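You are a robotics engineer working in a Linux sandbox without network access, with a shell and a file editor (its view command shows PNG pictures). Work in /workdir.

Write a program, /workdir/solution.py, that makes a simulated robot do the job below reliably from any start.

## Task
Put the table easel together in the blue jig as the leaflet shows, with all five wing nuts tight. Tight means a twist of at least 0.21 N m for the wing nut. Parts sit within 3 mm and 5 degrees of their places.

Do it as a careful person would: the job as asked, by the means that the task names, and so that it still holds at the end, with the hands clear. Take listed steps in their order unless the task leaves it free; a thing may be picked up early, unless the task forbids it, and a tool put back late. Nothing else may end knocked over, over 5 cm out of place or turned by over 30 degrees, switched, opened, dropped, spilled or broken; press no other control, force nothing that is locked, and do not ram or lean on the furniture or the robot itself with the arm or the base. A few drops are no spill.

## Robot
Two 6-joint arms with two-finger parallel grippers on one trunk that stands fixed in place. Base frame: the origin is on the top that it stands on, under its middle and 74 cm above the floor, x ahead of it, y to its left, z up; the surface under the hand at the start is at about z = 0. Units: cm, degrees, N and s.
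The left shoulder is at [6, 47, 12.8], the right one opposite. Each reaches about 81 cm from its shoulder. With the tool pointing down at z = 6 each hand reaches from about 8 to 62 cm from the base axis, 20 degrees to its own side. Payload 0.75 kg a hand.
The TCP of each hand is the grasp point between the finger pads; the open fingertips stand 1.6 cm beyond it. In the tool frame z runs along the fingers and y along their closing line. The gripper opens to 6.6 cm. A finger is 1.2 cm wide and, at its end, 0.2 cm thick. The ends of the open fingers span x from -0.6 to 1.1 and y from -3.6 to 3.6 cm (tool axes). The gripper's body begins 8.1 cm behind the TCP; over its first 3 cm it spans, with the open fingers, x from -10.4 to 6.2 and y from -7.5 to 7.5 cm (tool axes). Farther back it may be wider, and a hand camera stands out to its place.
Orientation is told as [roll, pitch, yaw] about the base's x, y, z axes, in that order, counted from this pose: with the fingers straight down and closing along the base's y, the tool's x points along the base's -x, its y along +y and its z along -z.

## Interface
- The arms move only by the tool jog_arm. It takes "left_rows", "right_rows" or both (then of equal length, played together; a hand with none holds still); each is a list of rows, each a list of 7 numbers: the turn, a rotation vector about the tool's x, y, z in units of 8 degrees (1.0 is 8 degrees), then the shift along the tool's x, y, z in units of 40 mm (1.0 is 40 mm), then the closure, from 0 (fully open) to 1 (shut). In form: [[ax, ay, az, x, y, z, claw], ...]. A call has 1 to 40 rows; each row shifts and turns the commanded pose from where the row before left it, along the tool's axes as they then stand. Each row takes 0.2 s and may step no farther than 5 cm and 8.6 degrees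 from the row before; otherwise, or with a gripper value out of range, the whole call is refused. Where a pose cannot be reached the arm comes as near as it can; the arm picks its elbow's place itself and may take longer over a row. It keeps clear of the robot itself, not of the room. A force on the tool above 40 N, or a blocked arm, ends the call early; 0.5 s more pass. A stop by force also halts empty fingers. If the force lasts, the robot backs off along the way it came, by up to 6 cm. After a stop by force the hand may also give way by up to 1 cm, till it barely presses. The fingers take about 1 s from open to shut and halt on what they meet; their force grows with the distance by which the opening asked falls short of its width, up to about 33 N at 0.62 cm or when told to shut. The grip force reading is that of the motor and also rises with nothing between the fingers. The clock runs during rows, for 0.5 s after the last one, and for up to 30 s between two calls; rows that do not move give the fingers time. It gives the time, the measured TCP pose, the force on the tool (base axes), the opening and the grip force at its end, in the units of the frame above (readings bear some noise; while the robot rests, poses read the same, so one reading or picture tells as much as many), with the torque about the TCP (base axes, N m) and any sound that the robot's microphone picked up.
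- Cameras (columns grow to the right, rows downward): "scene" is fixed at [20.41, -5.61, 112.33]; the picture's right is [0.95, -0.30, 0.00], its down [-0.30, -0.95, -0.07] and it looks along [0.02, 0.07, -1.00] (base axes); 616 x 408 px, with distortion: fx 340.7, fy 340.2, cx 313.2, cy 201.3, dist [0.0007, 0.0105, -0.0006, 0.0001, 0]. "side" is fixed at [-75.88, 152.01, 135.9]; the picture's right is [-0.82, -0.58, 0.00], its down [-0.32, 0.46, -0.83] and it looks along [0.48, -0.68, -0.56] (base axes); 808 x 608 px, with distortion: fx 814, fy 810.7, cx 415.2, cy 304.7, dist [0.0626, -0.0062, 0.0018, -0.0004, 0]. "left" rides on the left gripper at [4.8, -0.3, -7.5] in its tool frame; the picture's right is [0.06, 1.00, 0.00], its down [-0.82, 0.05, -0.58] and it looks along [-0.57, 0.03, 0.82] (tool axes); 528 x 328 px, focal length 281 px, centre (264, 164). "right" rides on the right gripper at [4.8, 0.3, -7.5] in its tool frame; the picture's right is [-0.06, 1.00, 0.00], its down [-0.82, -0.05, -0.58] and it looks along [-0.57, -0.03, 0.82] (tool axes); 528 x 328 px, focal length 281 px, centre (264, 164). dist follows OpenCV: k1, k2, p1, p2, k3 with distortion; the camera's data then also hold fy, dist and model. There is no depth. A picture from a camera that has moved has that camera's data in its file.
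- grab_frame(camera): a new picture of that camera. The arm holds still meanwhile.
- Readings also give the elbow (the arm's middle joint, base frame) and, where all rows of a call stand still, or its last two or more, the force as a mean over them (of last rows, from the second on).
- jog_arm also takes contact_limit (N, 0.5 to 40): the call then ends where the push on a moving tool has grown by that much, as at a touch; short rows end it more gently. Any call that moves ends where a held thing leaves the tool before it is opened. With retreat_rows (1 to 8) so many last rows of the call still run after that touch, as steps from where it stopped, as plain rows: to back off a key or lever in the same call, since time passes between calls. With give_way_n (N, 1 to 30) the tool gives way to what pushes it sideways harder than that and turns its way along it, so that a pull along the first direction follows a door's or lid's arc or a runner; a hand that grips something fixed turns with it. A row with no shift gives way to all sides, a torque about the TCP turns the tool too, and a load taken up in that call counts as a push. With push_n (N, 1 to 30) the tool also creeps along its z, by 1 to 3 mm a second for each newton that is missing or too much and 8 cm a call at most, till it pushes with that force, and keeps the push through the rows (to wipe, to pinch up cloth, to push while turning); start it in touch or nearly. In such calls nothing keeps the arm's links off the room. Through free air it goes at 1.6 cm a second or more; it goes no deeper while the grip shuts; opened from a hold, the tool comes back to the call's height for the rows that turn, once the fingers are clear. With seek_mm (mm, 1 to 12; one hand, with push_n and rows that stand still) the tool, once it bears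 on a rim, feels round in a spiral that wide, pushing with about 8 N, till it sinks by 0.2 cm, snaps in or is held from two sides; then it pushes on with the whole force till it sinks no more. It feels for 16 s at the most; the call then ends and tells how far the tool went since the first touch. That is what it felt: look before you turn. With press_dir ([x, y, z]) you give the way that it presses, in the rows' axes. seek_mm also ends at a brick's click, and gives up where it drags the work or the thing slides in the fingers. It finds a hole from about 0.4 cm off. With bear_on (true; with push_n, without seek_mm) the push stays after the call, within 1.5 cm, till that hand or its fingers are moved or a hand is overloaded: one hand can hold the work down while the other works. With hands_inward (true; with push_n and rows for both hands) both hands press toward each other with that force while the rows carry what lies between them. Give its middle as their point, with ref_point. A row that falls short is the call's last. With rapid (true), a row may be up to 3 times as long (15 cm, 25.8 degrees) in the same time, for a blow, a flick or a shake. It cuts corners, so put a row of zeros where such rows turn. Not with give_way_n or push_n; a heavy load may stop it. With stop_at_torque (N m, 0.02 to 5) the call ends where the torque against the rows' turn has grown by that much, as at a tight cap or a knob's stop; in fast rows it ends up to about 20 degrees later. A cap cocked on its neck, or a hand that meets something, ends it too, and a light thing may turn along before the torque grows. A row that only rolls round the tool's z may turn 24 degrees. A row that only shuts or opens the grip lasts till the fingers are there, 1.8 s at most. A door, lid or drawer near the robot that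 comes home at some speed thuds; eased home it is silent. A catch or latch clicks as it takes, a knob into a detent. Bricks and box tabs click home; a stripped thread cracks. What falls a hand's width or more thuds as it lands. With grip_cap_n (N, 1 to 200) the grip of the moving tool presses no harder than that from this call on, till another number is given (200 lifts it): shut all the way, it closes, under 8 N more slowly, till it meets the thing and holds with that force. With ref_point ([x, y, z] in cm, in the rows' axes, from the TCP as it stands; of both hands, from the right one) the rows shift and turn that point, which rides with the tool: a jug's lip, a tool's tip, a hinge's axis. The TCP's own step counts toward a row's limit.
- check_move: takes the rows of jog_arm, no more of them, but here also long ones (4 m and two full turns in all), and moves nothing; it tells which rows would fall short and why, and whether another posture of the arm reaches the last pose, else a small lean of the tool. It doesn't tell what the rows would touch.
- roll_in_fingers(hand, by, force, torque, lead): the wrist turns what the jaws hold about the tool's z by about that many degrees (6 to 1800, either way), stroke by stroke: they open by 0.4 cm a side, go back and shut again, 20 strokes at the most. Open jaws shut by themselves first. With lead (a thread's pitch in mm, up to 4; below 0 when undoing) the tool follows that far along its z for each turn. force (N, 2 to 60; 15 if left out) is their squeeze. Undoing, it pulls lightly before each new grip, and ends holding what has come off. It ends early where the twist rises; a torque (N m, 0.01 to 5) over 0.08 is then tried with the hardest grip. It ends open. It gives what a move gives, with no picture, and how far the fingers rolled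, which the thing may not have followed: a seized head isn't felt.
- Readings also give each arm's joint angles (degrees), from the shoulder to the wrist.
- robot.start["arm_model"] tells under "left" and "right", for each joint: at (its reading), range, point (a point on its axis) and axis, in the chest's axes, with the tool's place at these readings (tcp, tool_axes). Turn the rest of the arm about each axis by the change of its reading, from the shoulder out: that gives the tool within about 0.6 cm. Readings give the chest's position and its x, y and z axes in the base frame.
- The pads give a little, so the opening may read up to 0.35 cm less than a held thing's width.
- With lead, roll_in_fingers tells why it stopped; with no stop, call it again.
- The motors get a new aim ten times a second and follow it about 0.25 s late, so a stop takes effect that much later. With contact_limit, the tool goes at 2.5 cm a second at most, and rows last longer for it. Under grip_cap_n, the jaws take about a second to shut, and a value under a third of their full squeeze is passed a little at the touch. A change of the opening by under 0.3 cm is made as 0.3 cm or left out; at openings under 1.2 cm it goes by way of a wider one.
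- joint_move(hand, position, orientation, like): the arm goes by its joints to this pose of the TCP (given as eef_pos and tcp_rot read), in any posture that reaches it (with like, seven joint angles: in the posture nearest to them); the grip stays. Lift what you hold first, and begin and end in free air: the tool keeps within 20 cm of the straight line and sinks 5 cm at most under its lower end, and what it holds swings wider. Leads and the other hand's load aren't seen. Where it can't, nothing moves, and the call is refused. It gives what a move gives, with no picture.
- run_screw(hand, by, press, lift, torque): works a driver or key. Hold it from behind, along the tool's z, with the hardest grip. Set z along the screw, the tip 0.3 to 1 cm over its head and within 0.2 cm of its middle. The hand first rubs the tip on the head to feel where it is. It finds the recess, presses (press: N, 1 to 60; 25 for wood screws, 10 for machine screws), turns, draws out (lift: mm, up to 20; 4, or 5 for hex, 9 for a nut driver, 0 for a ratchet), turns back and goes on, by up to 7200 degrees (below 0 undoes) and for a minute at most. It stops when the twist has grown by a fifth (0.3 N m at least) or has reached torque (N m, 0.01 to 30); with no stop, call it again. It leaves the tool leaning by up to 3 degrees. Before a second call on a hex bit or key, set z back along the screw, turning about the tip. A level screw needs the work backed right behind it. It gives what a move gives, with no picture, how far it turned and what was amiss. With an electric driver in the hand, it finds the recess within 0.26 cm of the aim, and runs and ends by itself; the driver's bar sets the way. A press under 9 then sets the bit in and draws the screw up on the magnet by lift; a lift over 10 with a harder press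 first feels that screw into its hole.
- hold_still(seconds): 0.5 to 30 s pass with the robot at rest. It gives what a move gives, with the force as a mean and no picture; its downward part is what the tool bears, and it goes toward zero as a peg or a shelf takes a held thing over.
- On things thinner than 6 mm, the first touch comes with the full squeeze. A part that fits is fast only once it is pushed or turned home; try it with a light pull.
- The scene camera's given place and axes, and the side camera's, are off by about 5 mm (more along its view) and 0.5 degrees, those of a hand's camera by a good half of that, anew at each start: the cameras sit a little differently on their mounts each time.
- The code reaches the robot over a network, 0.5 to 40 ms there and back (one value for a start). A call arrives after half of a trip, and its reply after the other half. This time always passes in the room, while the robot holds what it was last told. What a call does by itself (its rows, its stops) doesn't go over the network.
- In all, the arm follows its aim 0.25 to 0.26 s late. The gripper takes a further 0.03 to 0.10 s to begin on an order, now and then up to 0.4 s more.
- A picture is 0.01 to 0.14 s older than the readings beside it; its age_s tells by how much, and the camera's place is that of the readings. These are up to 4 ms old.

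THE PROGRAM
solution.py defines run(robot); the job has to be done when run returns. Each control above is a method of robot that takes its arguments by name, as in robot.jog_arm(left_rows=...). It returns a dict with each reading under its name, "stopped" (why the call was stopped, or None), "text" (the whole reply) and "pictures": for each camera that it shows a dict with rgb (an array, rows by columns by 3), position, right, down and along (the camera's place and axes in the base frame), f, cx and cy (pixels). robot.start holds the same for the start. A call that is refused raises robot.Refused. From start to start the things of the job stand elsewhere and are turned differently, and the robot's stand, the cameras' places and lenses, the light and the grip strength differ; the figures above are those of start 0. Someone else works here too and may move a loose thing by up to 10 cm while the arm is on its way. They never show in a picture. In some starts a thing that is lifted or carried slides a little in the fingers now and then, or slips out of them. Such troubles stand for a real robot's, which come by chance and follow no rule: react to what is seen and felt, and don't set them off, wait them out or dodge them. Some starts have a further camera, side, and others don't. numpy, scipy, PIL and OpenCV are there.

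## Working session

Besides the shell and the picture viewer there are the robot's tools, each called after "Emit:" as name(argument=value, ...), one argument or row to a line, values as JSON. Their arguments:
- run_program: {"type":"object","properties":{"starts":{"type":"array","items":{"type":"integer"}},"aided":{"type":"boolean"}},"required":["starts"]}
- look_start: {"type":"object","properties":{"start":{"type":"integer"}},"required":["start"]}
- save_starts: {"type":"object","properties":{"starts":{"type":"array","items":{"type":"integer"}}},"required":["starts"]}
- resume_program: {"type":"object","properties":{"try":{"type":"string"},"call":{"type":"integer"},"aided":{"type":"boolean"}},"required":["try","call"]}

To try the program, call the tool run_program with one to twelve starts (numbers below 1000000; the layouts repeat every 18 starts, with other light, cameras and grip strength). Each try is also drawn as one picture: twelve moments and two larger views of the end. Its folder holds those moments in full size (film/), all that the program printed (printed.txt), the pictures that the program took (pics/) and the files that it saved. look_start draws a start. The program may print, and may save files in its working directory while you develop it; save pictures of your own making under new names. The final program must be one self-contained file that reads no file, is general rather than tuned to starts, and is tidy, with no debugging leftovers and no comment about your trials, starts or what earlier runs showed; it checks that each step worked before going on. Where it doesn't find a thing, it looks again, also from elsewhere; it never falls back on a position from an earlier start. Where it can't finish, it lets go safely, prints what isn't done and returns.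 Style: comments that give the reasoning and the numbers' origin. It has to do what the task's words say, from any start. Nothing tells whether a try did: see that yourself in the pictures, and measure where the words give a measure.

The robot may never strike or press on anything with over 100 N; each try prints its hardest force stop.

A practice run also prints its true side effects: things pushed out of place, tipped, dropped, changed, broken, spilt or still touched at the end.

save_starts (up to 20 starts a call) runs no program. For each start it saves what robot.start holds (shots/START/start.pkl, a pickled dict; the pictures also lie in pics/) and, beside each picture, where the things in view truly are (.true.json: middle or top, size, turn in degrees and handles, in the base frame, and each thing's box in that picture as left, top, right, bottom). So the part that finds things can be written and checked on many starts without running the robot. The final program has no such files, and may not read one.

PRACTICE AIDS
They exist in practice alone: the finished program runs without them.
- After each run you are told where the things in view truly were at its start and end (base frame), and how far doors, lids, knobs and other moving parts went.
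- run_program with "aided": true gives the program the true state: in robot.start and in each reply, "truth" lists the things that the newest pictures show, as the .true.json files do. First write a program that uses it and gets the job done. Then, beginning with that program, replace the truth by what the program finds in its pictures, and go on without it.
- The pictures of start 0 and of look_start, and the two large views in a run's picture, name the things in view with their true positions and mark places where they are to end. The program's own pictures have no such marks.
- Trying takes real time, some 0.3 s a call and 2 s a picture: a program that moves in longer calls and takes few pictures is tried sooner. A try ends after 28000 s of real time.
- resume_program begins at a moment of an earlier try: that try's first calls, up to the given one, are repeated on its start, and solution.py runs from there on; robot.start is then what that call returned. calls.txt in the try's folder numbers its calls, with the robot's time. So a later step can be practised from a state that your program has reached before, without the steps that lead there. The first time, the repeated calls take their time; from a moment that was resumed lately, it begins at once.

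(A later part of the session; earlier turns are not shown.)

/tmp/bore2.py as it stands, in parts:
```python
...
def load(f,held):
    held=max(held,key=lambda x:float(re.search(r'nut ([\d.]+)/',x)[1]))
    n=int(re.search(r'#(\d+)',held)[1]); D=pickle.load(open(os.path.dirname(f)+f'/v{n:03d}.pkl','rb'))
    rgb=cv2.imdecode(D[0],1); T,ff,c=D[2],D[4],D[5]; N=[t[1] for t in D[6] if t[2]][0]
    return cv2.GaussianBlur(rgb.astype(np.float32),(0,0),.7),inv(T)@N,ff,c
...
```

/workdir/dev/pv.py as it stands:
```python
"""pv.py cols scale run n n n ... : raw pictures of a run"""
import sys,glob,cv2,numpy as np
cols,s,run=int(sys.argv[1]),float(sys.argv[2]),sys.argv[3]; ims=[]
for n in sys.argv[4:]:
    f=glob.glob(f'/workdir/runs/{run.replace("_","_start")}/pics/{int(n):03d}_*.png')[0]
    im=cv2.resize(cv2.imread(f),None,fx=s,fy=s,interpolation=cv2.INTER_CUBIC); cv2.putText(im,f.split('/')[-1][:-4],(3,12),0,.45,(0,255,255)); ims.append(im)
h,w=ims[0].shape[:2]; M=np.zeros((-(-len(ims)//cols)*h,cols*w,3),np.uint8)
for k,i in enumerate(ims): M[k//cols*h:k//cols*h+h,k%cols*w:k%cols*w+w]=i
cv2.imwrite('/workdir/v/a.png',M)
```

Emit:
run_program(
  starts=[307,308,309,310,311,312,313,314,315,316,317,318],
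)

```text
start 307: the program ran to its end; ended at 2652 s after 1781 calls; force stops 0; side effects: none; picture: runs/050_start307/film.png
truly, at the start (base frame, cm): picture ledge middle [29.9, -24.0, 3.8], turned 20.0 degrees; head rail middle [33.0, -31.3, 3.0], turned 0.0 degrees; easel leg middle [25.1, 37.2, 1.7], turned -68.0 degrees; easel leg middle [29.9, 31.2, 1.7], turned -83.0 degrees; easel mast middle [30.7, 25.7, 1.7], turned -83.0 degrees; hinged prop middle [41.2, 21.4, 1.5], turned -83.0 degrees; thick washer middle [42.0, -40.1, 2.1], turned -90.0 degrees; wing nut middle [16.4, -35.5, 0.5], turned 141.0 degrees; wing nut middle [46.2, -32.6, 1.6], turned -51.0 degrees; wing nut middle [25.7, -43.0, 1.6], turned -43.0 degrees; wing nut middle [44.2, -25.7, 1.6], turned -22.0 degrees; leg board middle [30.3, 28.4, 0.6], turned -83.0 degrees; blue team shirt middle [60.4, 37.1, 3.1], its own corners (two of the hem, then the upper outer ends) [[63.6, 38.2, 0.9], [61.0, 38.9, 0.1], [54.6, 45.7, 0.1], [63.1, 27.1, 0.2]], the middle of its top edge [56.0, 35.4, 0.2], 21% lying open; rail board middle [33.0, -34.1, 1.0], turned -90.0 degrees; prop leg middle [29.2, 19.8, 1.6], turned to 0.0 degrees (shut 0.0, open 30.0); easel jig middle [30.5, -1.6, 2.4], turned -90.0 degrees
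truly, at the end (base frame, cm): picture ledge middle [21.9, -0.9, 4.3], turned 89.0 degrees; head rail middle [39.9, -1.0, 5.7], turned 89.0 degrees; easel leg middle [29.2, 7.0, 5.5], turned -100.0 degrees; easel leg middle [29.2, -8.8, 5.5], turned -80.0 degrees; easel mast middle [33.8, -0.9, 5.5], turned -90.0 degrees; hinged prop middle [38.8, -1.0, 6.5], turned -91.0 degrees; thick washer middle [39.9, -1.0, 6.5], turned -73.0 degrees; wing nut middle [39.9, -1.0, 7.6], turned 25.0 degrees; wing nut middle [39.8, -7.0, 7.0], turned -37.0 degrees; wing nut middle [22.0, 8.3, 7.0], turned 29.0 degrees; wing nut middle [40.0, 5.0, 7.0], turned 138.0 degrees; wing nut middle [21.8, -10.1, 7.0], turned -49.0 degrees; rail board middle [32.9, -33.6, 1.0], turned -90.0 degrees; leg board middle [30.2, 28.4, 0.6], turned -83.0 degrees; blue team shirt middle [60.4, 37.1, 3.1], its own corners (two of the hem, then the upper outer ends) [[63.6, 38.2, 0.9], [61.0, 38.9, 0.1], [54.6, 45.7, 0.1], [63.1, 27.1, 0.2]], the middle of its top edge [56.0, 35.4, 0.2], 21% lying open; prop leg middle [26.7, -0.8, 6.6], turned to 0.0 degrees (shut 0.0, open 30.0)
truly, parts that move: prop leg turns from 0 (shut) to 30 (open) degrees: 0 at the start, 0 to 0 on the way, 0 at the end
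Trouble with the left leg: the leg is no longer where it was.
Trouble with the mast: the fingers did not close on the mast.
Trouble with the mast: the fingers did not close on the mast.
The easel is together, with all five nuts tight.

start 308: the program ran to its end; ended at 2198 s after 1554 calls; force stops 0; side effects: none; picture: runs/050_start308/film.png
truly, at the start (base frame, cm): picture ledge middle [38.0, -31.1, 3.8], turned 0.0 degrees; head rail middle [37.6, -49.5, 3.0], turned 2.0 degrees; easel leg middle [32.1, 37.2, 1.7], turned -98.0 degrees; easel leg middle [35.5, 28.3, 1.7], turned -97.0 degrees; easel mast middle [34.8, 22.7, 1.7], turned -97.0 degrees; hinged prop middle [43.9, 15.9, 1.5], turned -97.0 degrees; thick washer middle [47.0, -45.1, 2.1], turned -90.0 degrees; wing nut middle [20.2, -34.1, 0.5], turned -169.0 degrees; wing nut middle [50.5, -52.0, 0.9], turned -148.0 degrees; wing nut middle [48.1, -41.4, 1.6], turned -179.0 degrees; wing nut middle [29.1, -42.9, 1.6], turned -114.0 degrees; wing nut middle [48.7, -24.3, 0.5], turned 32.0 degrees; rail board middle [38.0, -39.1, 1.0], turned -90.0 degrees; leg board middle [35.2, 25.5, 0.6], turned -97.0 degrees; easel jig middle [35.5, -6.6, 2.4], turned -90.0 degrees; blue team shirt middle [65.4, 32.1, 3.1], its own corners (two of the hem, then the upper outer ends) [[68.6, 33.2, 0.9], [66.0, 33.9, 0.1], [59.6, 40.7, 0.1], [68.1, 22.1, 0.2]], the middle of its top edge [61.0, 30.4, 0.2], 21% lying open
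truly, at the end (base frame, cm): picture ledge middle [27.9, -4.9, 4.3], turned 97.0 degrees; head rail middle [45.7, -2.8, 5.7], turned 96.0 degrees; easel leg middle [34.3, 3.7, 5.5], turned -93.0 degrees; easel leg middle [36.1, -11.9, 5.5], turned -74.0 degrees; easel mast middle [39.7, -3.6, 5.5], turned -83.0 degrees; hinged prop middle [44.7, -3.0, 6.5], turned -83.0 degrees; thick washer middle [45.7, -2.9, 6.5], turned 112.0 degrees; wing nut middle [45.1, 3.2, 7.0], turned -114.0 degrees; wing nut middle [26.8, 4.3, 7.0], turned -34.0 degrees; wing nut middle [45.7, -2.8, 7.6], turned -129.0 degrees; wing nut middle [46.4, -8.8, 7.0], turned 150.0 degrees; wing nut middle [28.9, -14.0, 7.0], turned 114.0 degrees; rail board middle [37.4, -39.0, 1.0], turned -92.0 degrees; leg board middle [35.2, 25.5, 0.6], turned -97.0 degrees; prop leg middle [32.6, -4.4, 6.6], turned to 0.0 degrees (shut 0.0, open 30.0); blue team shirt middle [65.4, 32.1, 3.1], its own corners (two of the hem, then the upper outer ends) [[68.6, 33.2, 0.9], [66.0, 33.9, 0.1], [59.6, 40.7, 0.1], [68.1, 22.1, 0.2]], the middle of its top edge [61.0, 30.4, 0.2], 21% lying open
truly, parts that move: prop leg turns from 0 (shut) to 30 (open) degrees: 0 at the start, 0 to 0 on the way, 0 at the end
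Trouble with the right leg: the leg is not in its seat.
Trouble with the washer: the fingers did not close on the washer.
Trouble with the head rail's right nut: the fork has slipped off the nut.
Trouble with the middle nut: the fork has slipped off the nut.
The easel is together, with all five nuts tight.

start 309: the program ran to its end; ended at 1930 s after 1353 calls; force stops 0; side effects: none; picture: runs/050_start309/film.png
truly, at the start (base frame, cm): picture ledge middle [38.7, -29.8, 3.8], turned -1.0 degrees; head rail middle [38.5, -35.0, 3.0], turned -1.0 degrees; easel leg middle [37.2, 34.3, 1.7], turned -98.0 degrees; easel leg middle [36.4, 28.7, 1.7], turned -98.0 degrees; easel mast middle [35.8, 23.2, 1.7], turned -98.0 degrees; hinged prop middle [44.8, 16.3, 1.5], turned -98.0 degrees; thick washer middle [47.3, -44.0, 2.1], turned -91.0 degrees; wing nut middle [21.6, -32.7, 0.5], turned 76.0 degrees; wing nut middle [51.4, -47.8, 1.6], turned -36.0 degrees; wing nut middle [32.2, -46.1, 1.6], turned -74.0 degrees; wing nut middle [38.9, -44.5, 1.6], turned -19.0 degrees; wing nut middle [51.4, -34.6, 1.6], turned -20.0 degrees; rail board middle [38.5, -37.8, 1.0], turned -91.0 degrees; leg board middle [36.1, 25.9, 0.6], turned -98.0 degrees; blue team shirt middle [65.4, 32.0, 3.1], its own corners (two of the hem, then the upper outer ends) [[68.6, 33.2, 0.9], [66.0, 33.8, 0.1], [59.6, 40.7, 0.1], [68.1, 22.1, 0.2]], the middle of its top edge [61.0, 30.4, 0.2], 21% lying open; prop leg middle [32.8, 17.9, 1.6], turned to 0.0 degrees (shut 0.0, open 30.0)
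truly, at the end (base frame, cm): picture ledge middle [27.1, -5.8, 4.3], turned 90.0 degrees; head rail middle [45.1, -5.8, 5.7], turned 90.0 degrees; easel leg middle [34.4, 2.0, 5.5], turned -100.0 degrees; easel leg middle [34.4, -13.7, 5.5], turned -80.0 degrees; easel mast middle [38.9, -5.8, 5.5], turned -90.0 degrees; hinged prop middle [44.0, -5.8, 6.5], turned -91.0 degrees; thick washer middle [45.0, -5.8, 6.5], turned 115.0 degrees; wing nut middle [27.1, -15.0, 7.0], turned 163.0 degrees; wing nut middle [45.1, 0.2, 7.0], turned 0.0 degrees; wing nut middle [27.1, 3.4, 7.0], turned -43.0 degrees; wing nut middle [45.1, -5.8, 7.6], turned 155.0 degrees; wing nut middle [45.1, -11.8, 7.0], turned -12.0 degrees; rail board middle [38.3, -37.8, 1.0], turned -92.0 degrees; leg board middle [36.1, 25.9, 0.6], turned -98.0 degrees; prop leg middle [31.8, -5.7, 6.6], turned to 0.0 degrees (shut 0.0, open 30.0); easel jig middle [36.1, -5.8, 2.4], turned -90.0 degrees
truly, parts that move: prop leg turns from 0 (shut) to 30 (open) degrees: 0 at the start, 0 to 0.1 on the way, 0 at the end
Trouble with calibrating the right arm: the right camera's views of the jig do not agree.
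The easel is together, with all five nuts tight.

start 310: the program ran to its end; ended at 2651 s after 1819 calls; force stops 0; side effects: none; picture: runs/050_start310/film.png
truly, at the start (base frame, cm): picture ledge middle [35.3, -20.1, 2.7], turned 1.0 degrees; head rail middle [51.9, -28.6, 3.0], turned -16.0 degrees; easel leg middle [34.5, 36.8, 1.7], turned 91.0 degrees; easel leg middle [35.9, 31.0, 1.7], turned -83.0 degrees; easel mast middle [36.7, 25.4, 1.7], turned -83.0 degrees; hinged prop middle [42.6, 21.7, 1.5], turned 98.0 degrees; thick washer middle [47.0, -40.1, 2.1], turned -90.0 degrees; wing nut middle [23.2, -27.1, 0.9], turned 55.0 degrees; wing nut middle [37.4, -37.5, 1.6], turned 10.0 degrees; wing nut middle [38.1, -44.1, 1.6], turned 52.0 degrees; wing nut middle [43.3, -45.3, 1.4], turned 67.0 degrees; wing nut middle [46.8, -44.2, 1.6], turned 106.0 degrees; rail board middle [38.0, -34.1, 1.0], turned -90.0 degrees; leg board middle [36.3, 28.2, 0.6], turned -83.0 degrees; blue team shirt middle [65.4, 37.0, 3.1], its own corners (two of the hem, then the upper outer ends) [[68.6, 38.2, 0.9], [66.0, 38.8, 0.1], [59.6, 45.7, 0.1], [68.1, 27.1, 0.2]], the middle of its top edge [61.0, 35.4, 0.2], 21% lying open; easel jig middle [35.5, -1.6, 2.4], turned -90.0 degrees
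truly, at the end (base frame, cm): picture ledge middle [31.3, 0.7, 4.3], turned 86.0 degrees; head rail middle [49.3, -0.6, 5.7], turned 86.0 degrees; easel leg middle [39.1, 8.0, 5.5], turned -104.0 degrees; easel leg middle [38.1, -7.7, 5.5], turned -84.0 degrees; easel mast middle [43.2, -0.1, 5.5], turned -94.0 degrees; hinged prop middle [48.2, -0.5, 6.5], turned -94.0 degrees; thick washer middle [49.2, -0.5, 6.5], turned 159.0 degrees; wing nut middle [30.7, -8.5, 7.0], turned -31.0 degrees; wing nut middle [48.8, -6.5, 7.0], turned 154.0 degrees; wing nut middle [49.3, -0.6, 7.6], turned 6.0 degrees; wing nut middle [49.7, 5.4, 7.0], turned 94.0 degrees; wing nut middle [31.9, 9.8, 7.0], turned 26.0 degrees; rail board middle [37.9, -34.1, 1.0], turned -90.0 degrees; leg board middle [36.3, 28.2, 0.6], turned -83.0 degrees; prop leg middle [36.1, 0.4, 6.6], turned to 0.0 degrees (shut 0.0, open 30.0); blue team shirt middle [65.4, 37.0, 3.1], its own corners (two of the hem, then the upper outer ends) [[68.6, 38.2, 0.9], [66.0, 38.8, 0.1], [59.6, 45.7, 0.1], [68.1, 27.1, 0.2]], the middle of its top edge [61.0, 35.4, 0.2], 21% lying open
truly, parts that move: prop leg turns from 0 (shut) to 30 (open) degrees: 0 at the start, 0 to 1.9 on the way, 0 at the end
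Trouble with the head rail's left nut: the jig is no longer where it was.
Trouble with the head rail's left nut: the jig is no longer where it was.
Trouble with the head rail's left nut: the nut does not go into its seat.
Trouble with the head rail's left nut: the nut does not get tight.
The easel is together, with all five nuts tight.

start 311: the program ran to its end; ended at 2101 s after 1497 calls; force stops 0; side effects: none; picture: runs/050_start311/film.png
truly, at the start (base frame, cm): picture ledge middle [32.6, -26.2, 3.8], turned -4.0 degrees; head rail middle [42.1, -32.7, 3.0], turned -175.0 degrees; easel leg middle [29.4, 40.1, 1.7], turned -97.0 degrees; easel leg middle [28.8, 34.6, 1.7], turned -97.0 degrees; easel mast middle [32.8, 28.2, 1.7], turned -101.0 degrees; hinged prop middle [37.4, 22.3, 1.5], turned -97.0 degrees; thick washer middle [40.6, -40.8, 2.1], turned -94.0 degrees; wing nut middle [13.4, -36.3, 0.5], turned -159.0 degrees; wing nut middle [35.5, -42.9, 1.6], turned 62.0 degrees; wing nut middle [25.7, -39.1, 1.6], turned -174.0 degrees; wing nut middle [44.8, -43.9, 1.6], turned -50.0 degrees; wing nut middle [24.0, -43.9, 1.6], turned -118.0 degrees; rail board middle [32.1, -34.2, 1.0], turned -94.0 degrees; leg board middle [28.5, 31.8, 0.6], turned -97.0 degrees; blue team shirt middle [60.4, 37.0, 3.1], its own corners (two of the hem, then the upper outer ends) [[63.6, 38.2, 0.9], [61.0, 38.8, 0.1], [54.6, 45.7, 0.1], [63.1, 27.1, 0.2]], the middle of its top edge [56.0, 35.4, 0.2], 21% lying open; prop leg middle [25.3, 23.7, 1.6], turned to 0.0 degrees (shut 0.0, open 30.0)
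truly, at the end (base frame, cm): picture ledge middle [21.7, -1.1, 4.3], turned -91.0 degrees; head rail middle [39.7, -1.3, 5.7], turned -91.0 degrees; easel leg middle [29.0, 6.8, 5.5], turned -101.0 degrees; easel leg middle [28.9, -9.1, 5.5], turned -80.0 degrees; easel mast middle [33.5, -1.3, 5.5], turned -91.0 degrees; hinged prop middle [38.7, -1.3, 6.5], turned -91.0 degrees; thick washer middle [39.6, -1.3, 6.5], turned -72.0 degrees; wing nut middle [39.6, -7.3, 7.0], turned -39.0 degrees; wing nut middle [39.7, -1.3, 7.6], turned 25.0 degrees; wing nut middle [21.6, -10.3, 7.0], turned -39.0 degrees; wing nut middle [39.7, 4.7, 7.0], turned 134.0 degrees; wing nut middle [21.8, 8.1, 7.0], turned -174.0 degrees; leg board middle [28.5, 31.8, 0.6], turned -97.0 degrees; rail board middle [32.0, -34.1, 1.0], turned -94.0 degrees; blue team shirt middle [60.4, 37.0, 3.1], its own corners (two of the hem, then the upper outer ends) [[63.6, 38.2, 0.9], [61.0, 38.8, 0.1], [54.6, 45.7, 0.1], [63.1, 27.1, 0.2]], the middle of its top edge [56.0, 35.4, 0.2], 21% lying open; prop leg middle [26.5, -1.2, 6.6], turned to 0.0 degrees (shut 0.0, open 30.0)
truly, parts that move: prop leg turns from 0 (shut) to 30 (open) degrees: 0 at the start, 0 to 0 on the way, 0 at the end
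Trouble with the right leg: the right arm was stopped in row 6 (right hand): the held thing left the tool; the commanded pose is now the measured one.
The easel is together, with all five nuts tight.

start 312: the program ran to its end; ended at 2237 s after 1572 calls; force stops 0; side effects: none; picture: runs/050_start312/film.png
truly, at the start (base frame, cm): picture ledge middle [34.0, -20.2, 2.7], turned -3.0 degrees; head rail middle [24.1, -28.1, 3.0], turned 174.0 degrees; easel leg middle [33.3, 39.4, 1.7], turned -92.0 degrees; easel leg middle [33.0, 33.8, 1.7], turned -92.0 degrees; easel mast middle [32.9, 28.2, 1.7], turned -92.0 degrees; hinged prop middle [36.8, 20.0, 1.7], turned -84.0 degrees; thick washer middle [43.0, -40.2, 2.1], turned -89.0 degrees; wing nut middle [20.5, -37.0, 1.6], turned -55.0 degrees; wing nut middle [37.9, -37.2, 1.6], turned -159.0 degrees; wing nut middle [33.6, -43.5, 1.6], turned -55.0 degrees; wing nut middle [47.3, -31.8, 1.6], turned 45.0 degrees; wing nut middle [39.2, -42.0, 1.6], turned -47.0 degrees; easel jig middle [30.5, -1.6, 2.4], turned -90.0 degrees; rail board middle [33.9, -34.3, 1.0], turned -89.0 degrees; prop leg middle [24.7, 18.8, 1.3], turned to 0.0 degrees (shut 0.0, open 30.0); easel leaflet middle [61.3, -6.5, 13.3], turned -89.0 degrees
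truly, at the end (base frame, cm): picture ledge middle [21.5, -1.6, 4.3], turned -90.0 degrees; head rail middle [39.5, -1.6, 5.7], turned 90.0 degrees; easel leg middle [28.8, 6.3, 5.5], turned -100.0 degrees; easel leg middle [28.8, -9.5, 5.5], turned -80.0 degrees; easel mast middle [33.3, -1.5, 5.5], turned -90.0 degrees; hinged prop middle [38.4, -1.5, 6.5], turned -90.0 degrees; wing nut middle [39.5, -1.6, 7.6], turned 15.0 degrees; wing nut middle [39.4, -7.6, 7.0], turned -36.0 degrees; wing nut middle [-0.5, -11.2, 0.9], turned -7.0 degrees; wing nut middle [21.4, -10.8, 7.0], turned -82.0 degrees; wing nut middle [21.5, 7.6, 7.0], turned 33.0 degrees; rail board middle [33.7, -34.2, 1.0], turned -89.0 degrees; leg board middle [33.0, 31.0, 0.6], turned -92.0 degrees; blue team shirt middle [60.4, 37.0, 3.1], its own corners (two of the hem, then the upper outer ends) [[63.6, 38.2, 0.9], [61.0, 38.8, 0.1], [54.6, 45.7, 0.1], [63.1, 27.1, 0.2]], the middle of its top edge [56.0, 35.4, 0.2], 21% lying open; prop leg middle [26.3, -1.6, 6.6], turned to 0.0 degrees (shut 0.0, open 30.0); easel jig middle [30.5, -1.6, 2.4], turned -90.0 degrees
truly, parts that move: prop leg turns from 0 (shut) to 30 (open) degrees: 0 at the start, 0 to 0 on the way, 0 at the end
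Trouble with the head rail's left nut: the fingers did not close on the nut.
Trouble with the head rail's left nut: no nut is to be seen.
Trouble with the head rail's left nut: no nut is to be seen.
Trouble with the head rail's left nut: no nut is to be seen.
Trouble with the head rail's left nut: no nut is to be seen.
Trouble with the head rail's left nut: no nut is to be seen.
Trouble with the head rail's left nut: no nut is to be seen.
Not done: the head rail's left nut.

start 313: the program ran to its end; ended at 1976 s after 1383 calls; force stops 0; side effects: none; picture: runs/050_start313/film.png
truly, at the start (base frame, cm): picture ledge middle [38.6, -21.8, 1.5], turned -180.0 degrees; head rail middle [32.4, -35.4, 3.0], turned -175.0 degrees; easel leg middle [35.7, 36.2, 1.7], turned -88.0 degrees; easel leg middle [35.9, 30.6, 1.7], turned -88.0 degrees; easel mast middle [36.2, 25.0, 1.7], turned -88.0 degrees; hinged prop middle [47.4, 21.3, 1.5], turned -70.0 degrees; thick washer middle [48.1, -45.0, 2.1], turned -92.0 degrees; wing nut middle [20.2, -32.5, 0.5], turned -93.0 degrees; wing nut middle [29.0, -44.1, 1.6], turned -154.0 degrees; wing nut middle [30.3, -48.9, 1.6], turned 157.0 degrees; wing nut middle [43.7, -47.9, 1.6], turned 165.0 degrees; wing nut middle [39.1, -47.1, 1.6], turned 117.0 degrees; easel jig middle [35.5, -6.6, 2.4], turned -90.0 degrees; prop leg middle [36.0, 17.1, 1.6], turned to 0.0 degrees (shut 0.0, open 30.0); rail board middle [39.3, -38.7, 1.0], turned -92.0 degrees; leg board middle [36.1, 27.8, 0.6], turned -88.0 degrees
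truly, at the end (base frame, cm): picture ledge middle [26.7, -6.4, 4.3], turned 90.0 degrees; head rail middle [44.7, -6.4, 5.7], turned -90.0 degrees; easel leg middle [34.1, 1.4, 5.5], turned -100.0 degrees; easel leg middle [34.1, -14.3, 5.5], turned -80.0 degrees; easel mast middle [38.6, -6.5, 5.5], turned -90.0 degrees; hinged prop middle [43.6, -6.4, 6.5], turned -90.0 degrees; thick washer middle [44.6, -6.4, 6.5], turned 53.0 degrees; wing nut middle [26.7, -15.6, 7.0], turned 150.0 degrees; wing nut middle [44.7, -12.4, 7.0], turned -104.0 degrees; wing nut middle [44.7, -0.4, 7.0], turned -4.0 degrees; wing nut middle [26.7, 2.8, 7.0], turned -72.0 degrees; wing nut middle [44.7, -6.4, 7.6], turned 156.0 degrees; rail board middle [39.2, -38.7, 1.0], turned -92.0 degrees; leg board middle [36.1, 27.8, 0.6], turned -88.0 degrees; prop leg middle [31.4, -6.5, 6.6], turned to 0.0 degrees (shut 0.0, open 30.0); easel jig middle [35.7, -6.4, 2.4], turned -90.0 degrees
truly, parts that move: prop leg turns from 0 (shut) to 30 (open) degrees: 0 at the start, 0 to 0 on the way, 0 at the end
The easel is together, with all five nuts tight.

start 314: the program ran to its end; ended at 2133 s after 1518 calls; force stops 0; side effects: none; picture: runs/050_start314/film.png
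truly, at the start (base frame, cm): picture ledge middle [32.5, -25.8, 3.8], turned 5.0 degrees; head rail middle [32.9, -31.0, 3.0], turned 5.0 degrees; easel leg middle [31.9, 39.9, 1.7], turned -89.0 degrees; easel leg middle [32.0, 34.3, 1.7], turned -89.0 degrees; easel mast middle [32.3, 28.8, 1.7], turned -89.0 degrees; hinged prop middle [42.3, 23.4, 1.5], turned -89.0 degrees; thick washer middle [42.6, -39.0, 2.1], turned -85.0 degrees; wing nut middle [18.5, -34.9, 0.9], turned 50.0 degrees; wing nut middle [24.5, -45.3, 1.6], turned 23.0 degrees; wing nut middle [40.7, -42.7, 1.6], turned -158.0 degrees; wing nut middle [46.5, -37.6, 1.6], turned -110.0 degrees; wing nut middle [28.1, -35.7, 1.6], turned -34.0 degrees; leg board middle [32.2, 31.5, 0.6], turned -89.0 degrees; blue team shirt middle [60.4, 37.1, 3.1], its own corners (two of the hem, then the upper outer ends) [[63.6, 38.2, 0.9], [61.0, 38.9, 0.1], [54.6, 45.7, 0.1], [63.1, 27.1, 0.2]], the middle of its top edge [56.0, 35.4, 0.2], 21% lying open; rail board middle [33.2, -33.7, 1.0], turned -85.0 degrees; prop leg middle [30.1, 23.1, 1.6], turned to 0.0 degrees (shut 0.0, open 30.0)
truly, at the end (base frame, cm): picture ledge middle [22.2, -0.8, 4.3], turned 91.0 degrees; head rail middle [40.2, -0.5, 5.7], turned 91.0 degrees; easel leg middle [29.3, 7.3, 5.5], turned -100.0 degrees; easel leg middle [29.7, -8.6, 5.5], turned -79.0 degrees; easel mast middle [34.0, -0.6, 5.5], turned -89.0 degrees; hinged prop middle [39.1, -0.5, 6.5], turned -89.0 degrees; thick washer middle [40.2, -0.5, 6.5], turned 166.0 degrees; wing nut middle [40.3, -6.5, 7.0], turned -83.0 degrees; wing nut middle [40.1, 5.5, 7.0], turned 138.0 degrees; wing nut middle [22.1, 8.4, 7.0], turned -171.0 degrees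; wing nut middle [40.2, -0.5, 7.6], turned -117.0 degrees; wing nut middle [22.3, -10.0, 7.0], turned -38.0 degrees; rail board middle [33.2, -33.7, 1.0], turned -85.0 degrees; leg board middle [32.2, 31.6, 0.6], turned -89.0 degrees; blue team shirt middle [60.4, 37.1, 3.1], its own corners (two of the hem, then the upper outer ends) [[63.6, 38.2, 0.9], [61.0, 38.9, 0.1], [54.6, 45.7, 0.1], [63.1, 27.1, 0.2]], the middle of its top edge [56.0, 35.4, 0.2], 21% lying open; prop leg middle [27.0, -0.8, 6.6], turned to 0.0 degrees (shut 0.0, open 30.0)
truly, parts that move: prop leg turns from 0 (shut) to 30 (open) degrees: 0 at the start, 0 to 0 on the way, 0 at the end
The easel is together, with all five nuts tight.

start 315: the program ran to its end; ended at 1974 s after 1407 calls; force stops 1, the hardest at 40 N; side effects: none; picture: runs/050_start315/film.png
truly, at the start (base frame, cm): picture ledge middle [20.0, -27.7, 3.8], turned 157.0 degrees; head rail middle [28.0, -36.3, 3.0], turned 0.0 degrees; easel leg middle [26.1, 36.7, 1.7], turned -92.0 degrees; easel leg middle [25.9, 31.1, 1.7], turned -92.0 degrees; easel mast middle [25.7, 25.5, 1.7], turned -92.0 degrees; hinged prop middle [38.6, 19.2, 1.5], turned 98.0 degrees; thick washer middle [37.0, -45.1, 2.1], turned -90.0 degrees; wing nut middle [16.2, -35.8, 1.6], turned 94.0 degrees; wing nut middle [33.5, -41.7, 1.6], turned 63.0 degrees; wing nut middle [31.7, -48.0, 1.6], turned -110.0 degrees; wing nut middle [24.0, -42.2, 1.6], turned -119.0 degrees; wing nut middle [39.0, -40.7, 1.6], turned 126.0 degrees; rail board middle [28.0, -39.1, 1.0], turned -90.0 degrees; blue team shirt middle [55.4, 32.1, 3.1], its own corners (two of the hem, then the upper outer ends)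 [[58.6, 33.2, 0.9], [56.0, 33.9, 0.1], [49.6, 40.7, 0.1], [58.1, 22.1, 0.1]], the middle of its top edge [51.0, 30.4, 0.2], 21% lying open; leg board middle [25.8, 28.3, 0.6], turned -92.0 degrees; prop leg middle [50.6, 20.8, 1.4], turned to -0.0 degrees (shut 0.0, open 30.0)
truly, at the end (base frame, cm): picture ledge middle [17.0, -5.7, 4.3], turned 90.0 degrees; head rail middle [35.0, -5.6, 5.7], turned 90.0 degrees; easel leg middle [24.3, 2.2, 5.5], turned -100.0 degrees; easel leg middle [24.4, -13.6, 5.5], turned -80.0 degrees; easel mast middle [28.9, -5.7, 5.5], turned -90.0 degrees; hinged prop middle [34.0, -5.7, 6.5], turned -90.0 degrees; thick washer middle [35.0, -5.6, 6.5], turned -89.0 degrees; wing nut middle [17.0, -14.9, 7.0], turned 116.0 degrees; wing nut middle [35.0, -5.6, 7.6], turned -34.0 degrees; wing nut middle [34.9, 0.4, 7.0], turned 156.0 degrees; wing nut middle [35.0, -11.6, 7.0], turned -36.0 degrees; wing nut middle [16.9, 3.5, 7.0], turned -38.0 degrees; rail board middle [27.9, -39.0, 1.0], turned -90.0 degrees; leg board middle [25.8, 28.3, 0.6], turned -92.0 degrees; blue team shirt middle [55.4, 32.1, 3.1], its own corners (two of the hem, then the upper outer ends) [[58.6, 33.2, 0.9], [56.0, 33.9, 0.1], [49.6, 40.7, 0.1], [58.1, 22.1, 0.1]], the middle of its top edge [51.0, 30.4, 0.2], 21% lying open; prop leg middle [21.9, -5.7, 6.6], turned to 0.0 degrees (shut 0.0, open 30.0)
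truly, parts that move: prop leg turns from 0 (shut) to 30 (open) degrees: -0 at the start, -0 to -0 on the way, 0 at the end
The easel is together, with all five nuts tight.

start 316: the program ran to its end; ended at 2052 s after 1425 calls; force stops 0; side effects: none; picture: runs/050_start316/film.png
truly, at the start (base frame, cm): picture ledge middle [31.4, -25.9, 2.7], turned -3.0 degrees; head rail middle [28.0, -36.3, 3.0], turned 0.0 degrees; easel leg middle [24.7, 33.9, 1.7], turned -98.0 degrees; easel leg middle [24.0, 28.4, 1.7], turned -98.0 degrees; easel mast middle [26.9, 20.6, 1.7], turned -95.0 degrees; hinged prop middle [32.4, 15.9, 1.5], turned -98.0 degrees; thick washer middle [37.0, -45.1, 2.1], turned -90.0 degrees; wing nut middle [12.8, -34.5, 0.9], turned 74.0 degrees; wing nut middle [24.4, -48.7, 1.6], turned 167.0 degrees; wing nut middle [39.7, -39.7, 1.6], turned -151.0 degrees; wing nut middle [33.2, -41.6, 1.6], turned 166.0 degrees; wing nut middle [19.3, -31.8, 1.6], turned -107.0 degrees; easel jig middle [25.5, -6.6, 2.4], turned -90.0 degrees; prop leg middle [20.3, 17.6, 1.6], turned to 0.0 degrees (shut 0.0, open 30.0); rail board middle [28.0, -39.1, 1.0], turned -90.0 degrees; easel leaflet middle [56.2, -12.1, 13.3], turned -90.0 degrees
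truly, at the end (base frame, cm): picture ledge middle [16.6, -6.1, 4.3], turned -91.0 degrees; head rail middle [34.6, -6.3, 5.7], turned 89.0 degrees; easel leg middle [24.0, 1.7, 5.5], turned -101.0 degrees; easel leg middle [23.8, -14.1, 5.5], turned -81.0 degrees; easel mast middle [28.5, -6.3, 5.5], turned -91.0 degrees; hinged prop middle [33.6, -6.3, 6.5], turned -90.0 degrees; thick washer middle [34.6, -6.3, 6.5], turned -90.0 degrees; wing nut middle [34.5, -12.3, 7.0], turned -37.0 degrees; wing nut middle [34.7, -0.3, 7.0], turned -29.0 degrees; wing nut middle [34.6, -6.3, 7.6], turned -35.0 degrees; wing nut middle [16.8, 3.1, 7.0], turned -38.0 degrees; wing nut middle [16.5, -15.3, 7.0], turned -31.0 degrees; rail board middle [28.1, -39.0, 1.0], turned -90.0 degrees; leg board middle [23.6, 25.6, 0.6], turned -98.0 degrees; blue team shirt middle [55.4, 32.1, 3.1], its own corners (two of the hem, then the upper outer ends) [[58.6, 33.2, 0.9], [56.0, 33.9, 0.1], [49.6, 40.7, 0.1], [58.1, 22.1, 0.2]], the middle of its top edge [51.0, 30.4, 0.2], 21% lying open; prop leg middle [21.4, -6.2, 6.6], turned to 0.0 degrees (shut 0.0, open 30.0)
truly, parts that move: prop leg turns from 0 (shut) to 30 (open) degrees: 0 at the start, 0 to 0 on the way, 0 at the end
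Trouble with the mast: the mast is no longer where it was.
The easel is together, with all five nuts tight.

start 317: the program ran to its end; ended at 2102 s after 1488 calls; force stops 0; side effects: none; picture: runs/050_start317/film.png
truly, at the start (base frame, cm): picture ledge middle [33.1, -23.4, 3.8], turned 1.0 degrees; head rail middle [36.3, -27.0, 3.0], turned 1.0 degrees; easel leg middle [31.9, 37.0, 1.7], turned -90.0 degrees; easel leg middle [31.9, 31.4, 1.7], turned -90.0 degrees; easel mast middle [32.1, 25.8, 1.7], turned -90.0 degrees; hinged prop middle [42.0, 20.2, 1.5], turned -90.0 degrees; thick washer middle [42.3, -37.2, 2.1], turned -89.0 degrees; wing nut middle [17.5, -35.7, 0.9], turned 86.0 degrees; wing nut middle [26.5, -37.6, 1.6], turned 159.0 degrees; wing nut middle [33.2, -37.1, 1.6], turned 129.0 degrees; wing nut middle [36.3, -41.9, 1.6], turned 68.0 degrees; wing nut middle [40.2, -31.5, 1.6], turned 85.0 degrees; rail board middle [33.2, -31.4, 1.0], turned -89.0 degrees; leg board middle [32.0, 28.6, 0.6], turned -90.0 degrees; blue team shirt middle [60.4, 37.0, 3.1], its own corners (two of the hem, then the upper outer ends) [[63.6, 38.2, 0.9], [61.0, 38.8, 0.1], [54.6, 45.7, 0.1], [63.1, 27.1, 0.2]], the middle of its top edge [56.0, 35.4, 0.2], 21% lying open; prop leg middle [29.8, 20.2, 1.6], turned to 0.0 degrees (shut 0.0, open 30.0)
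truly, at the end (base frame, cm): picture ledge middle [21.9, -1.4, 4.3], turned 88.0 degrees; head rail middle [39.9, -1.8, 5.7], turned 88.0 degrees; easel leg middle [29.4, 6.4, 5.5], turned -102.0 degrees; easel leg middle [29.0, -9.5, 5.5], turned -81.0 degrees; easel mast middle [33.8, -1.7, 5.5], turned -91.0 degrees; hinged prop middle [38.8, -1.9, 6.5], turned -89.0 degrees; thick washer middle [39.8, -1.8, 6.5], turned 168.0 degrees; wing nut middle [22.2, 7.8, 7.0], turned 136.0 degrees; wing nut middle [39.9, -1.8, 7.6], turned 21.0 degrees; wing nut middle [39.7, -7.8, 7.0], turned -27.0 degrees; wing nut middle [40.1, 4.2, 7.0], turned 125.0 degrees; wing nut middle [21.6, -10.6, 7.0], turned -45.0 degrees; rail board middle [33.2, -31.3, 1.0], turned -89.0 degrees; leg board middle [32.0, 28.6, 0.6], turned -90.0 degrees; blue team shirt middle [60.4, 37.0, 3.1], its own corners (two of the hem, then the upper outer ends) [[63.6, 38.2, 0.9], [61.0, 38.8, 0.1], [54.6, 45.7, 0.1], [63.1, 27.1, 0.2]], the middle of its top edge [56.0, 35.4, 0.2], 21% lying open; prop leg middle [26.6, -2.0, 6.6], turned to 0.0 degrees (shut 0.0, open 30.0)
truly, parts that move: prop leg turns from 0 (shut) to 30 (open) degrees: 0 at the start, 0 to 0.1 on the way, 0 at the end
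Trouble with the mast: the mast is no longer where it was.
The easel is together, with all five nuts tight.

start 318: the program ran to its end; ended at 1919 s after 1343 calls; force stops 0; side effects: none; picture: runs/050_start318/film.png
truly, at the start (base frame, cm): picture ledge middle [35.3, -25.2, 3.8], turned 19.0 degrees; head rail middle [32.7, -32.2, 3.0], turned 8.0 degrees; easel leg middle [32.0, 41.0, 1.7], turned -96.0 degrees; easel leg middle [31.4, 35.5, 1.7], turned -96.0 degrees; easel mast middle [30.9, 29.9, 1.7], turned -96.0 degrees; hinged prop middle [40.2, 23.3, 1.5], turned -96.0 degrees; thick washer middle [42.8, -39.7, 2.1], turned -82.0 degrees; wing nut middle [13.7, -33.5, 0.5], turned 89.0 degrees; wing nut middle [29.4, -37.1, 1.6], turned 144.0 degrees; wing nut middle [34.7, -36.7, 1.6], turned -39.0 degrees; wing nut middle [39.7, -35.6, 1.6], turned -27.0 degrees; wing nut middle [45.2, -35.7, 1.6], turned -146.0 degrees; easel jig middle [30.5, -1.6, 2.4], turned -90.0 degrees; rail board middle [33.1, -35.0, 1.0], turned -82.0 degrees; prop leg middle [28.1, 24.6, 1.6], turned to 0.0 degrees (shut 0.0, open 30.0); easel leaflet middle [60.9, -3.4, 13.3], turned -91.0 degrees
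truly, at the end (base frame, cm): picture ledge middle [22.0, -0.6, 4.3], turned 89.0 degrees; head rail middle [40.0, -0.8, 5.7], turned -91.0 degrees; easel leg middle [29.3, 7.2, 5.5], turned -101.0 degrees; easel leg middle [29.3, -8.6, 5.5], turned -81.0 degrees; easel mast middle [33.9, -0.7, 5.5], turned -90.0 degrees; hinged prop middle [39.0, -0.8, 6.5], turned -91.0 degrees; thick washer middle [40.0, -0.7, 6.5], turned -76.0 degrees; wing nut middle [22.1, 8.6, 7.0], turned -167.0 degrees; wing nut middle [40.0, -0.8, 7.6], turned 24.0 degrees; wing nut middle [39.9, -6.8, 7.0], turned 146.0 degrees; wing nut middle [21.9, -9.8, 7.0], turned 153.0 degrees; wing nut middle [40.1, 5.2, 7.0], turned 136.0 degrees; rail board middle [33.0, -35.0, 1.0], turned -82.0 degrees; leg board middle [31.2, 32.7, 0.6], turned -96.0 degrees; blue team shirt middle [60.4, 37.0, 3.1], its own corners (two of the hem, then the upper outer ends) [[63.6, 38.2, 0.9], [61.0, 38.8, 0.1], [54.6, 45.7, 0.1], [63.1, 27.1, 0.2]], the middle of its top edge [56.0, 35.4, 0.2], 21% lying open; prop leg middle [26.8, -0.5, 6.6], turned to 0.0 degrees (shut 0.0, open 30.0)
truly, parts that move: prop leg turns from 0 (shut) to 30 (open) degrees: 0 at the start, 0 to 0 on the way, 0 at the end
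The easel is together, with all five nuts tight.
```

```bash
cd /workdir; cmp solution.py final_050.py && echo unchanged; cat > /tmp/ls.py <<'EOF'
import glob,json,sys,numpy as np
run=sys.argv[1]; lo=int(sys.argv[2]); hi=int(sys.argv[3])
for n,f in sorted((int(f.split('/')[-1].split('_')[0]),f) for f in glob.glob(f'/workdir/runs/{run}/pics/*.json')):
    if lo<=n<=hi:
        d=json.load(open(f)); print(f"{n}{f.split('_')[-1][0]}:{','.join(str(round(x)) for x in d['position'])}",end=' ')
print()
EOF
python /tmp/ls.py 050_start310 1330 2000; echo; python /tmp/ls.py 050_start312 1280 1460
```

```text
unchanged
1331r:35,-43,15 1333r:34,-33,15 1367r:7,-9,14 1369r:20,-10,15 1372l:18,0,13 1394l:46,2,18 1400l:47,2,17 1419l:14,8,37 1421l:13,4,34 1423l:12,3,33 1425l:23,61,14 1427l:27,39,14 1429l:19,7,13 1432l:5,-2,14 1434l:10,-5,13 1453l:42,9,17 1470l:14,9,37 1472l:13,4,34 1474l:12,3,33 1477r:42,-28,35 1479r:30,-35,39 1481r:42,-42,39 1483r:30,-49,39 1485r:21,0,17 1487r:35,-9,17 1489r:28,0,17 1491r:39,-9,16 1494r:29,4,17 1496r:37,-8,16 1498r:21,-3,16 1500r:36,-11,18 1502r:27,-2,21 1504r:40,-9,21 1506r:33,-2,35 1508r:30,-8,33 1510r:30,-10,37 1512r:6,-10,13 1514r:19,-9,15 1517l:12,-5,13 1535l:46,2,18 1540l:47,1,17 1546l:47,1,16 1548l:46,1,20 1560l:46,2,18 1572l:46,2,16 1575l:46,2,19 1588l:46,2,17 1599l:46,2,16 1601l:46,2,19 1613l:46,2,17 1632l:46,2,16 1634l:46,2,19 1645l:46,2,17 1659l:46,2,16 1661l:46,2,19 1672l:46,2,17 1683l:46,2,16 1704l:13,4,34 1706l:12,4,34 1708l:11,3,37 1710l:19,7,13 1712l:7,0,11 1736r:7,-11,14 1738r:22,-12,14 1741l:20,-1,12 1761l:45,10,17 1765l:45,10,16 1780l:45,10,15 1783l:48,11,15 1787l:53,4,16 1793l:53,4,16 1801l:44,6,14 1810l:44,6,14 1820l:44,6,15 1824l:53,4,16 1828l:53,4,17 1833l:53,4,16 1837l:53,4,17 1841l:53,4,17 1845l:53,4,16 1853l:43,14,37 1855l:38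,17,35 1857l:40,12,38 1859l:50,16,19 1861l:40,5,18 1863l:45,9,19 1877l:45,10,15 1888l:46,15,18 1890l:39,3,18 

1288r:22,12,15 1301r:13,3,18 1303r:27,-2,18 1305r:26,-36,16 1307r:28,-51,16 1311r:33,-43,16 1346r:26,-33,16 1348r:30,-47,16 1350r:29,-37,15 1384r:0,-16,14 1386r:15,-15,15 1389l:4,-6,14 1413r:5,-9,36 1415r:6,-16,39 1417r:8,-15,40 1419r:37,-28,37 1421r:26,-35,40 1423r:37,-42,40 1425r:25,-49,41 1427r:27,-5,36 1429r:25,-12,37 1431r:30,-7,36 1433r:15,-7,35 1435r:16,-8,36 1437r:16,-14,42 1440l:37,25,40 1442l:25,31,39 1444l:37,39,39 1446l:26,45,39 1450l:29,4,35 1452l:25,9,37 1454l:24,7,37 1457r:37,-28,36 1460r:26,-35,40 
```

View /workdir/runs/050_start310/film.png

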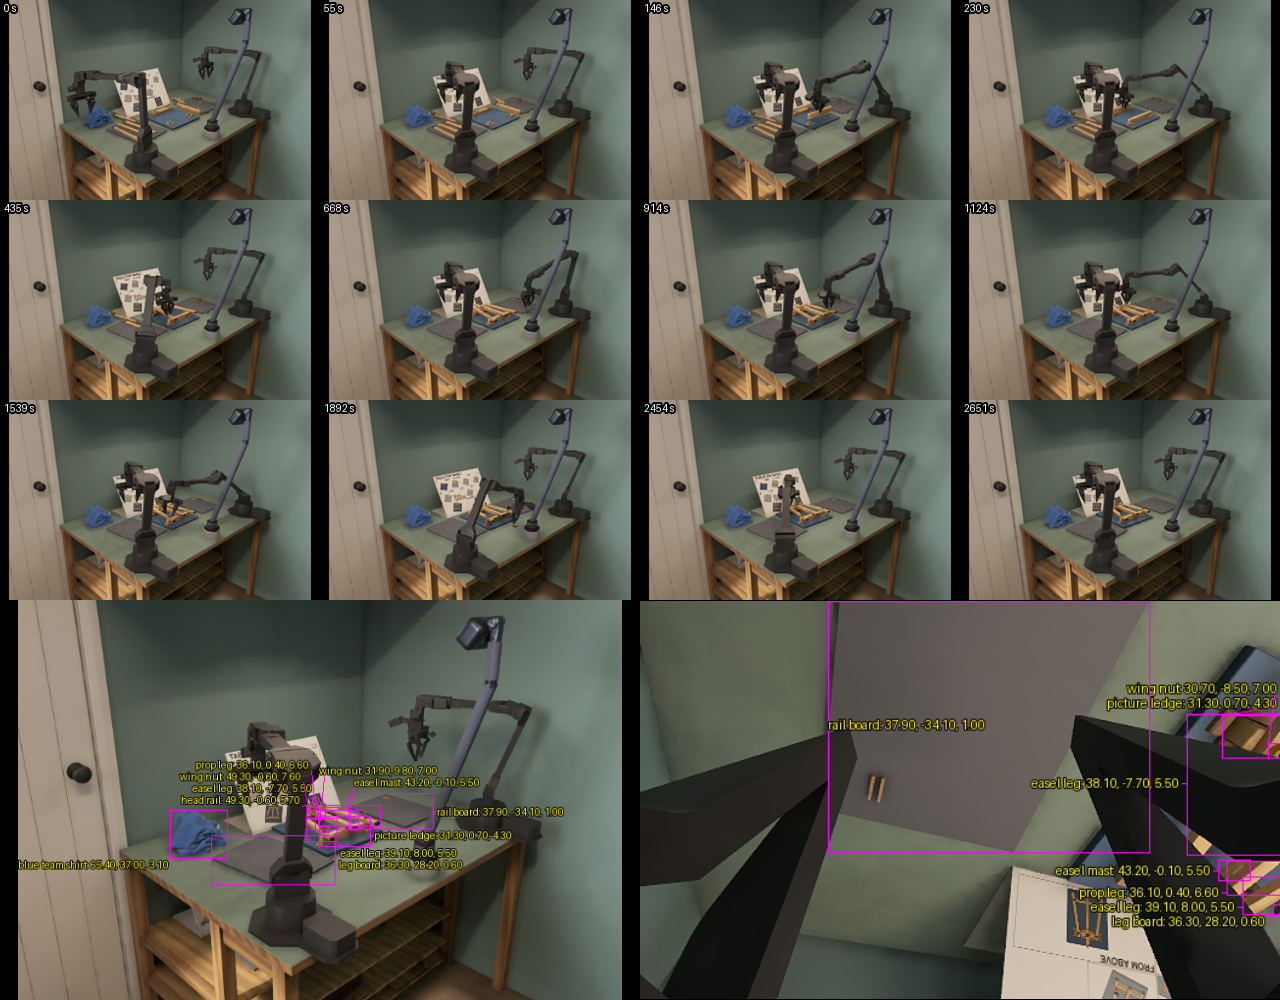

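View /workdir/runs/050_start312/film.png

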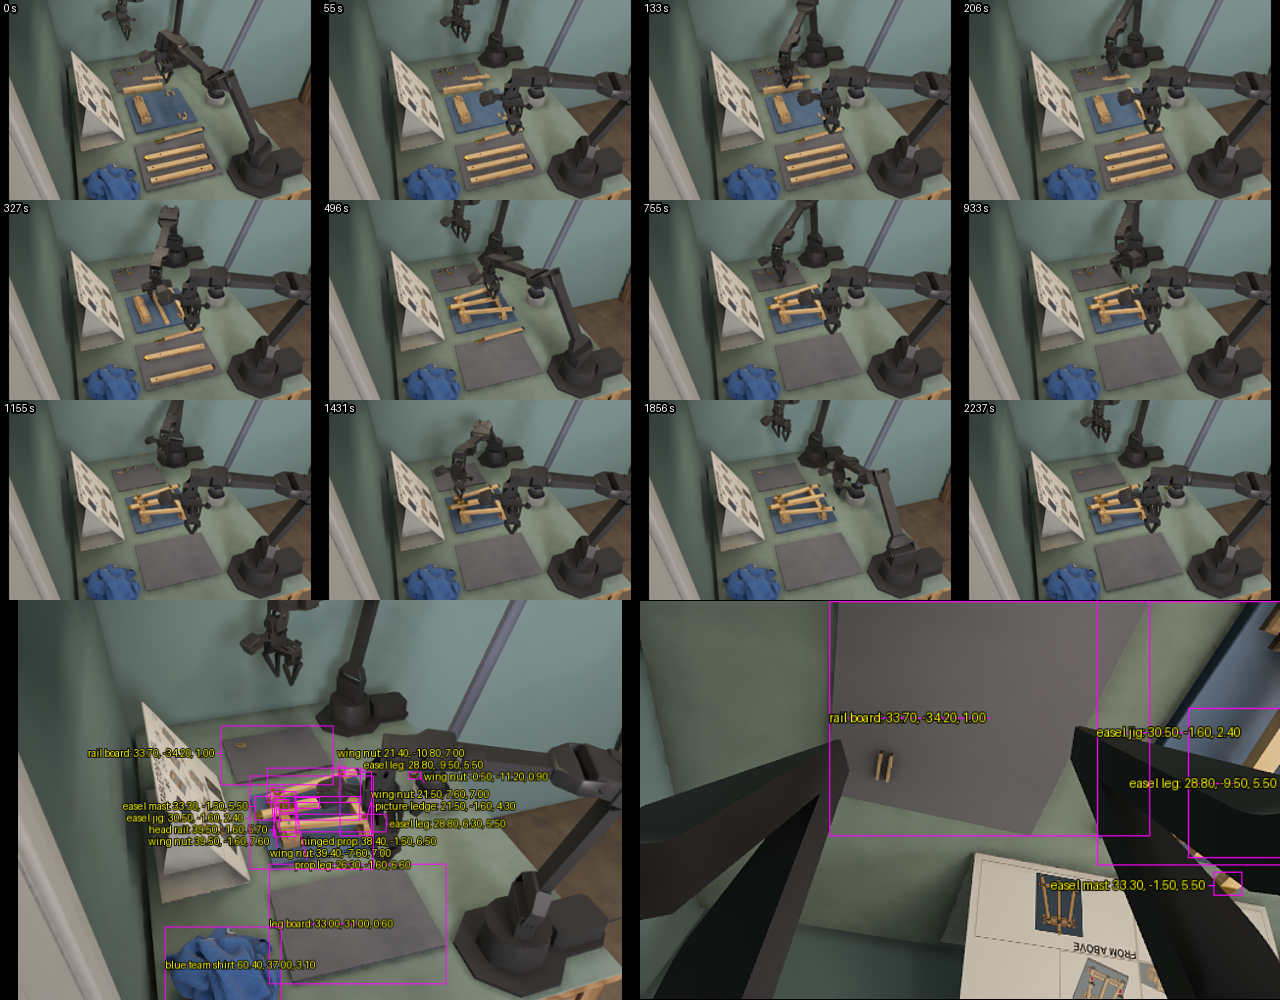

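```bash
cd /workdir; python dev/pv.py 4 0.75 050_312 1350 1384 1386 1389 1413 1415 1417 1433; cp v/a.png v/b312.png; python dev/pv.py 4 0.75 050_310 1372 1394 1400 1419 1453 1470 1506 1535 1546 1572 1599 1683 1704 1761 1780 1783 1787 1801 1888 1890; sed -n 1,293p src/50_look.py | grep -n "def \|Plan(" 
```

```text
11:    def __init__(self, robot):
19:    def world(self, but=None):
22:    def forget(self, thing):
25:    def use(self, arm):
33:    def onlooker(self, point):
39:    def whim(self, arm):
45:    def calibrate(self, arm):
79:    def sight_jig(self, view, others=(), anywhere=False):
106:    def align(self, views, others=(), anywhere=False):
117:    def overview(self, arm, points, yaws):
126:        return views, Plan(np.min(points, 0) - 23, np.max(points, 0) + 23, 0.25, self.room)
128:    def side_view(self, arm):
133:    def round_view(self, point):
140:    def survey(self, arm, board, kinds):
147:    def lacking(self, kinds):
150:    def review(self, views, plan, kinds=LONG_PARTS):
169:    def add_lumps(self, plan, views):
179:    def close_views(self, point, distance, yaw, spread, pitch, row):
196:    def identify(self, place, kinds):
213:    def examine(self, thing):
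219:        plan = Plan(thing.middle[:2] - 7, thing.middle[:2] + 7, 0.25, self.room)
227:    def locate_washer(self):
249:    def locate(self, kind, avoid):
254:        def remoteness(thing):
275:    def refit(self, view, part):
```

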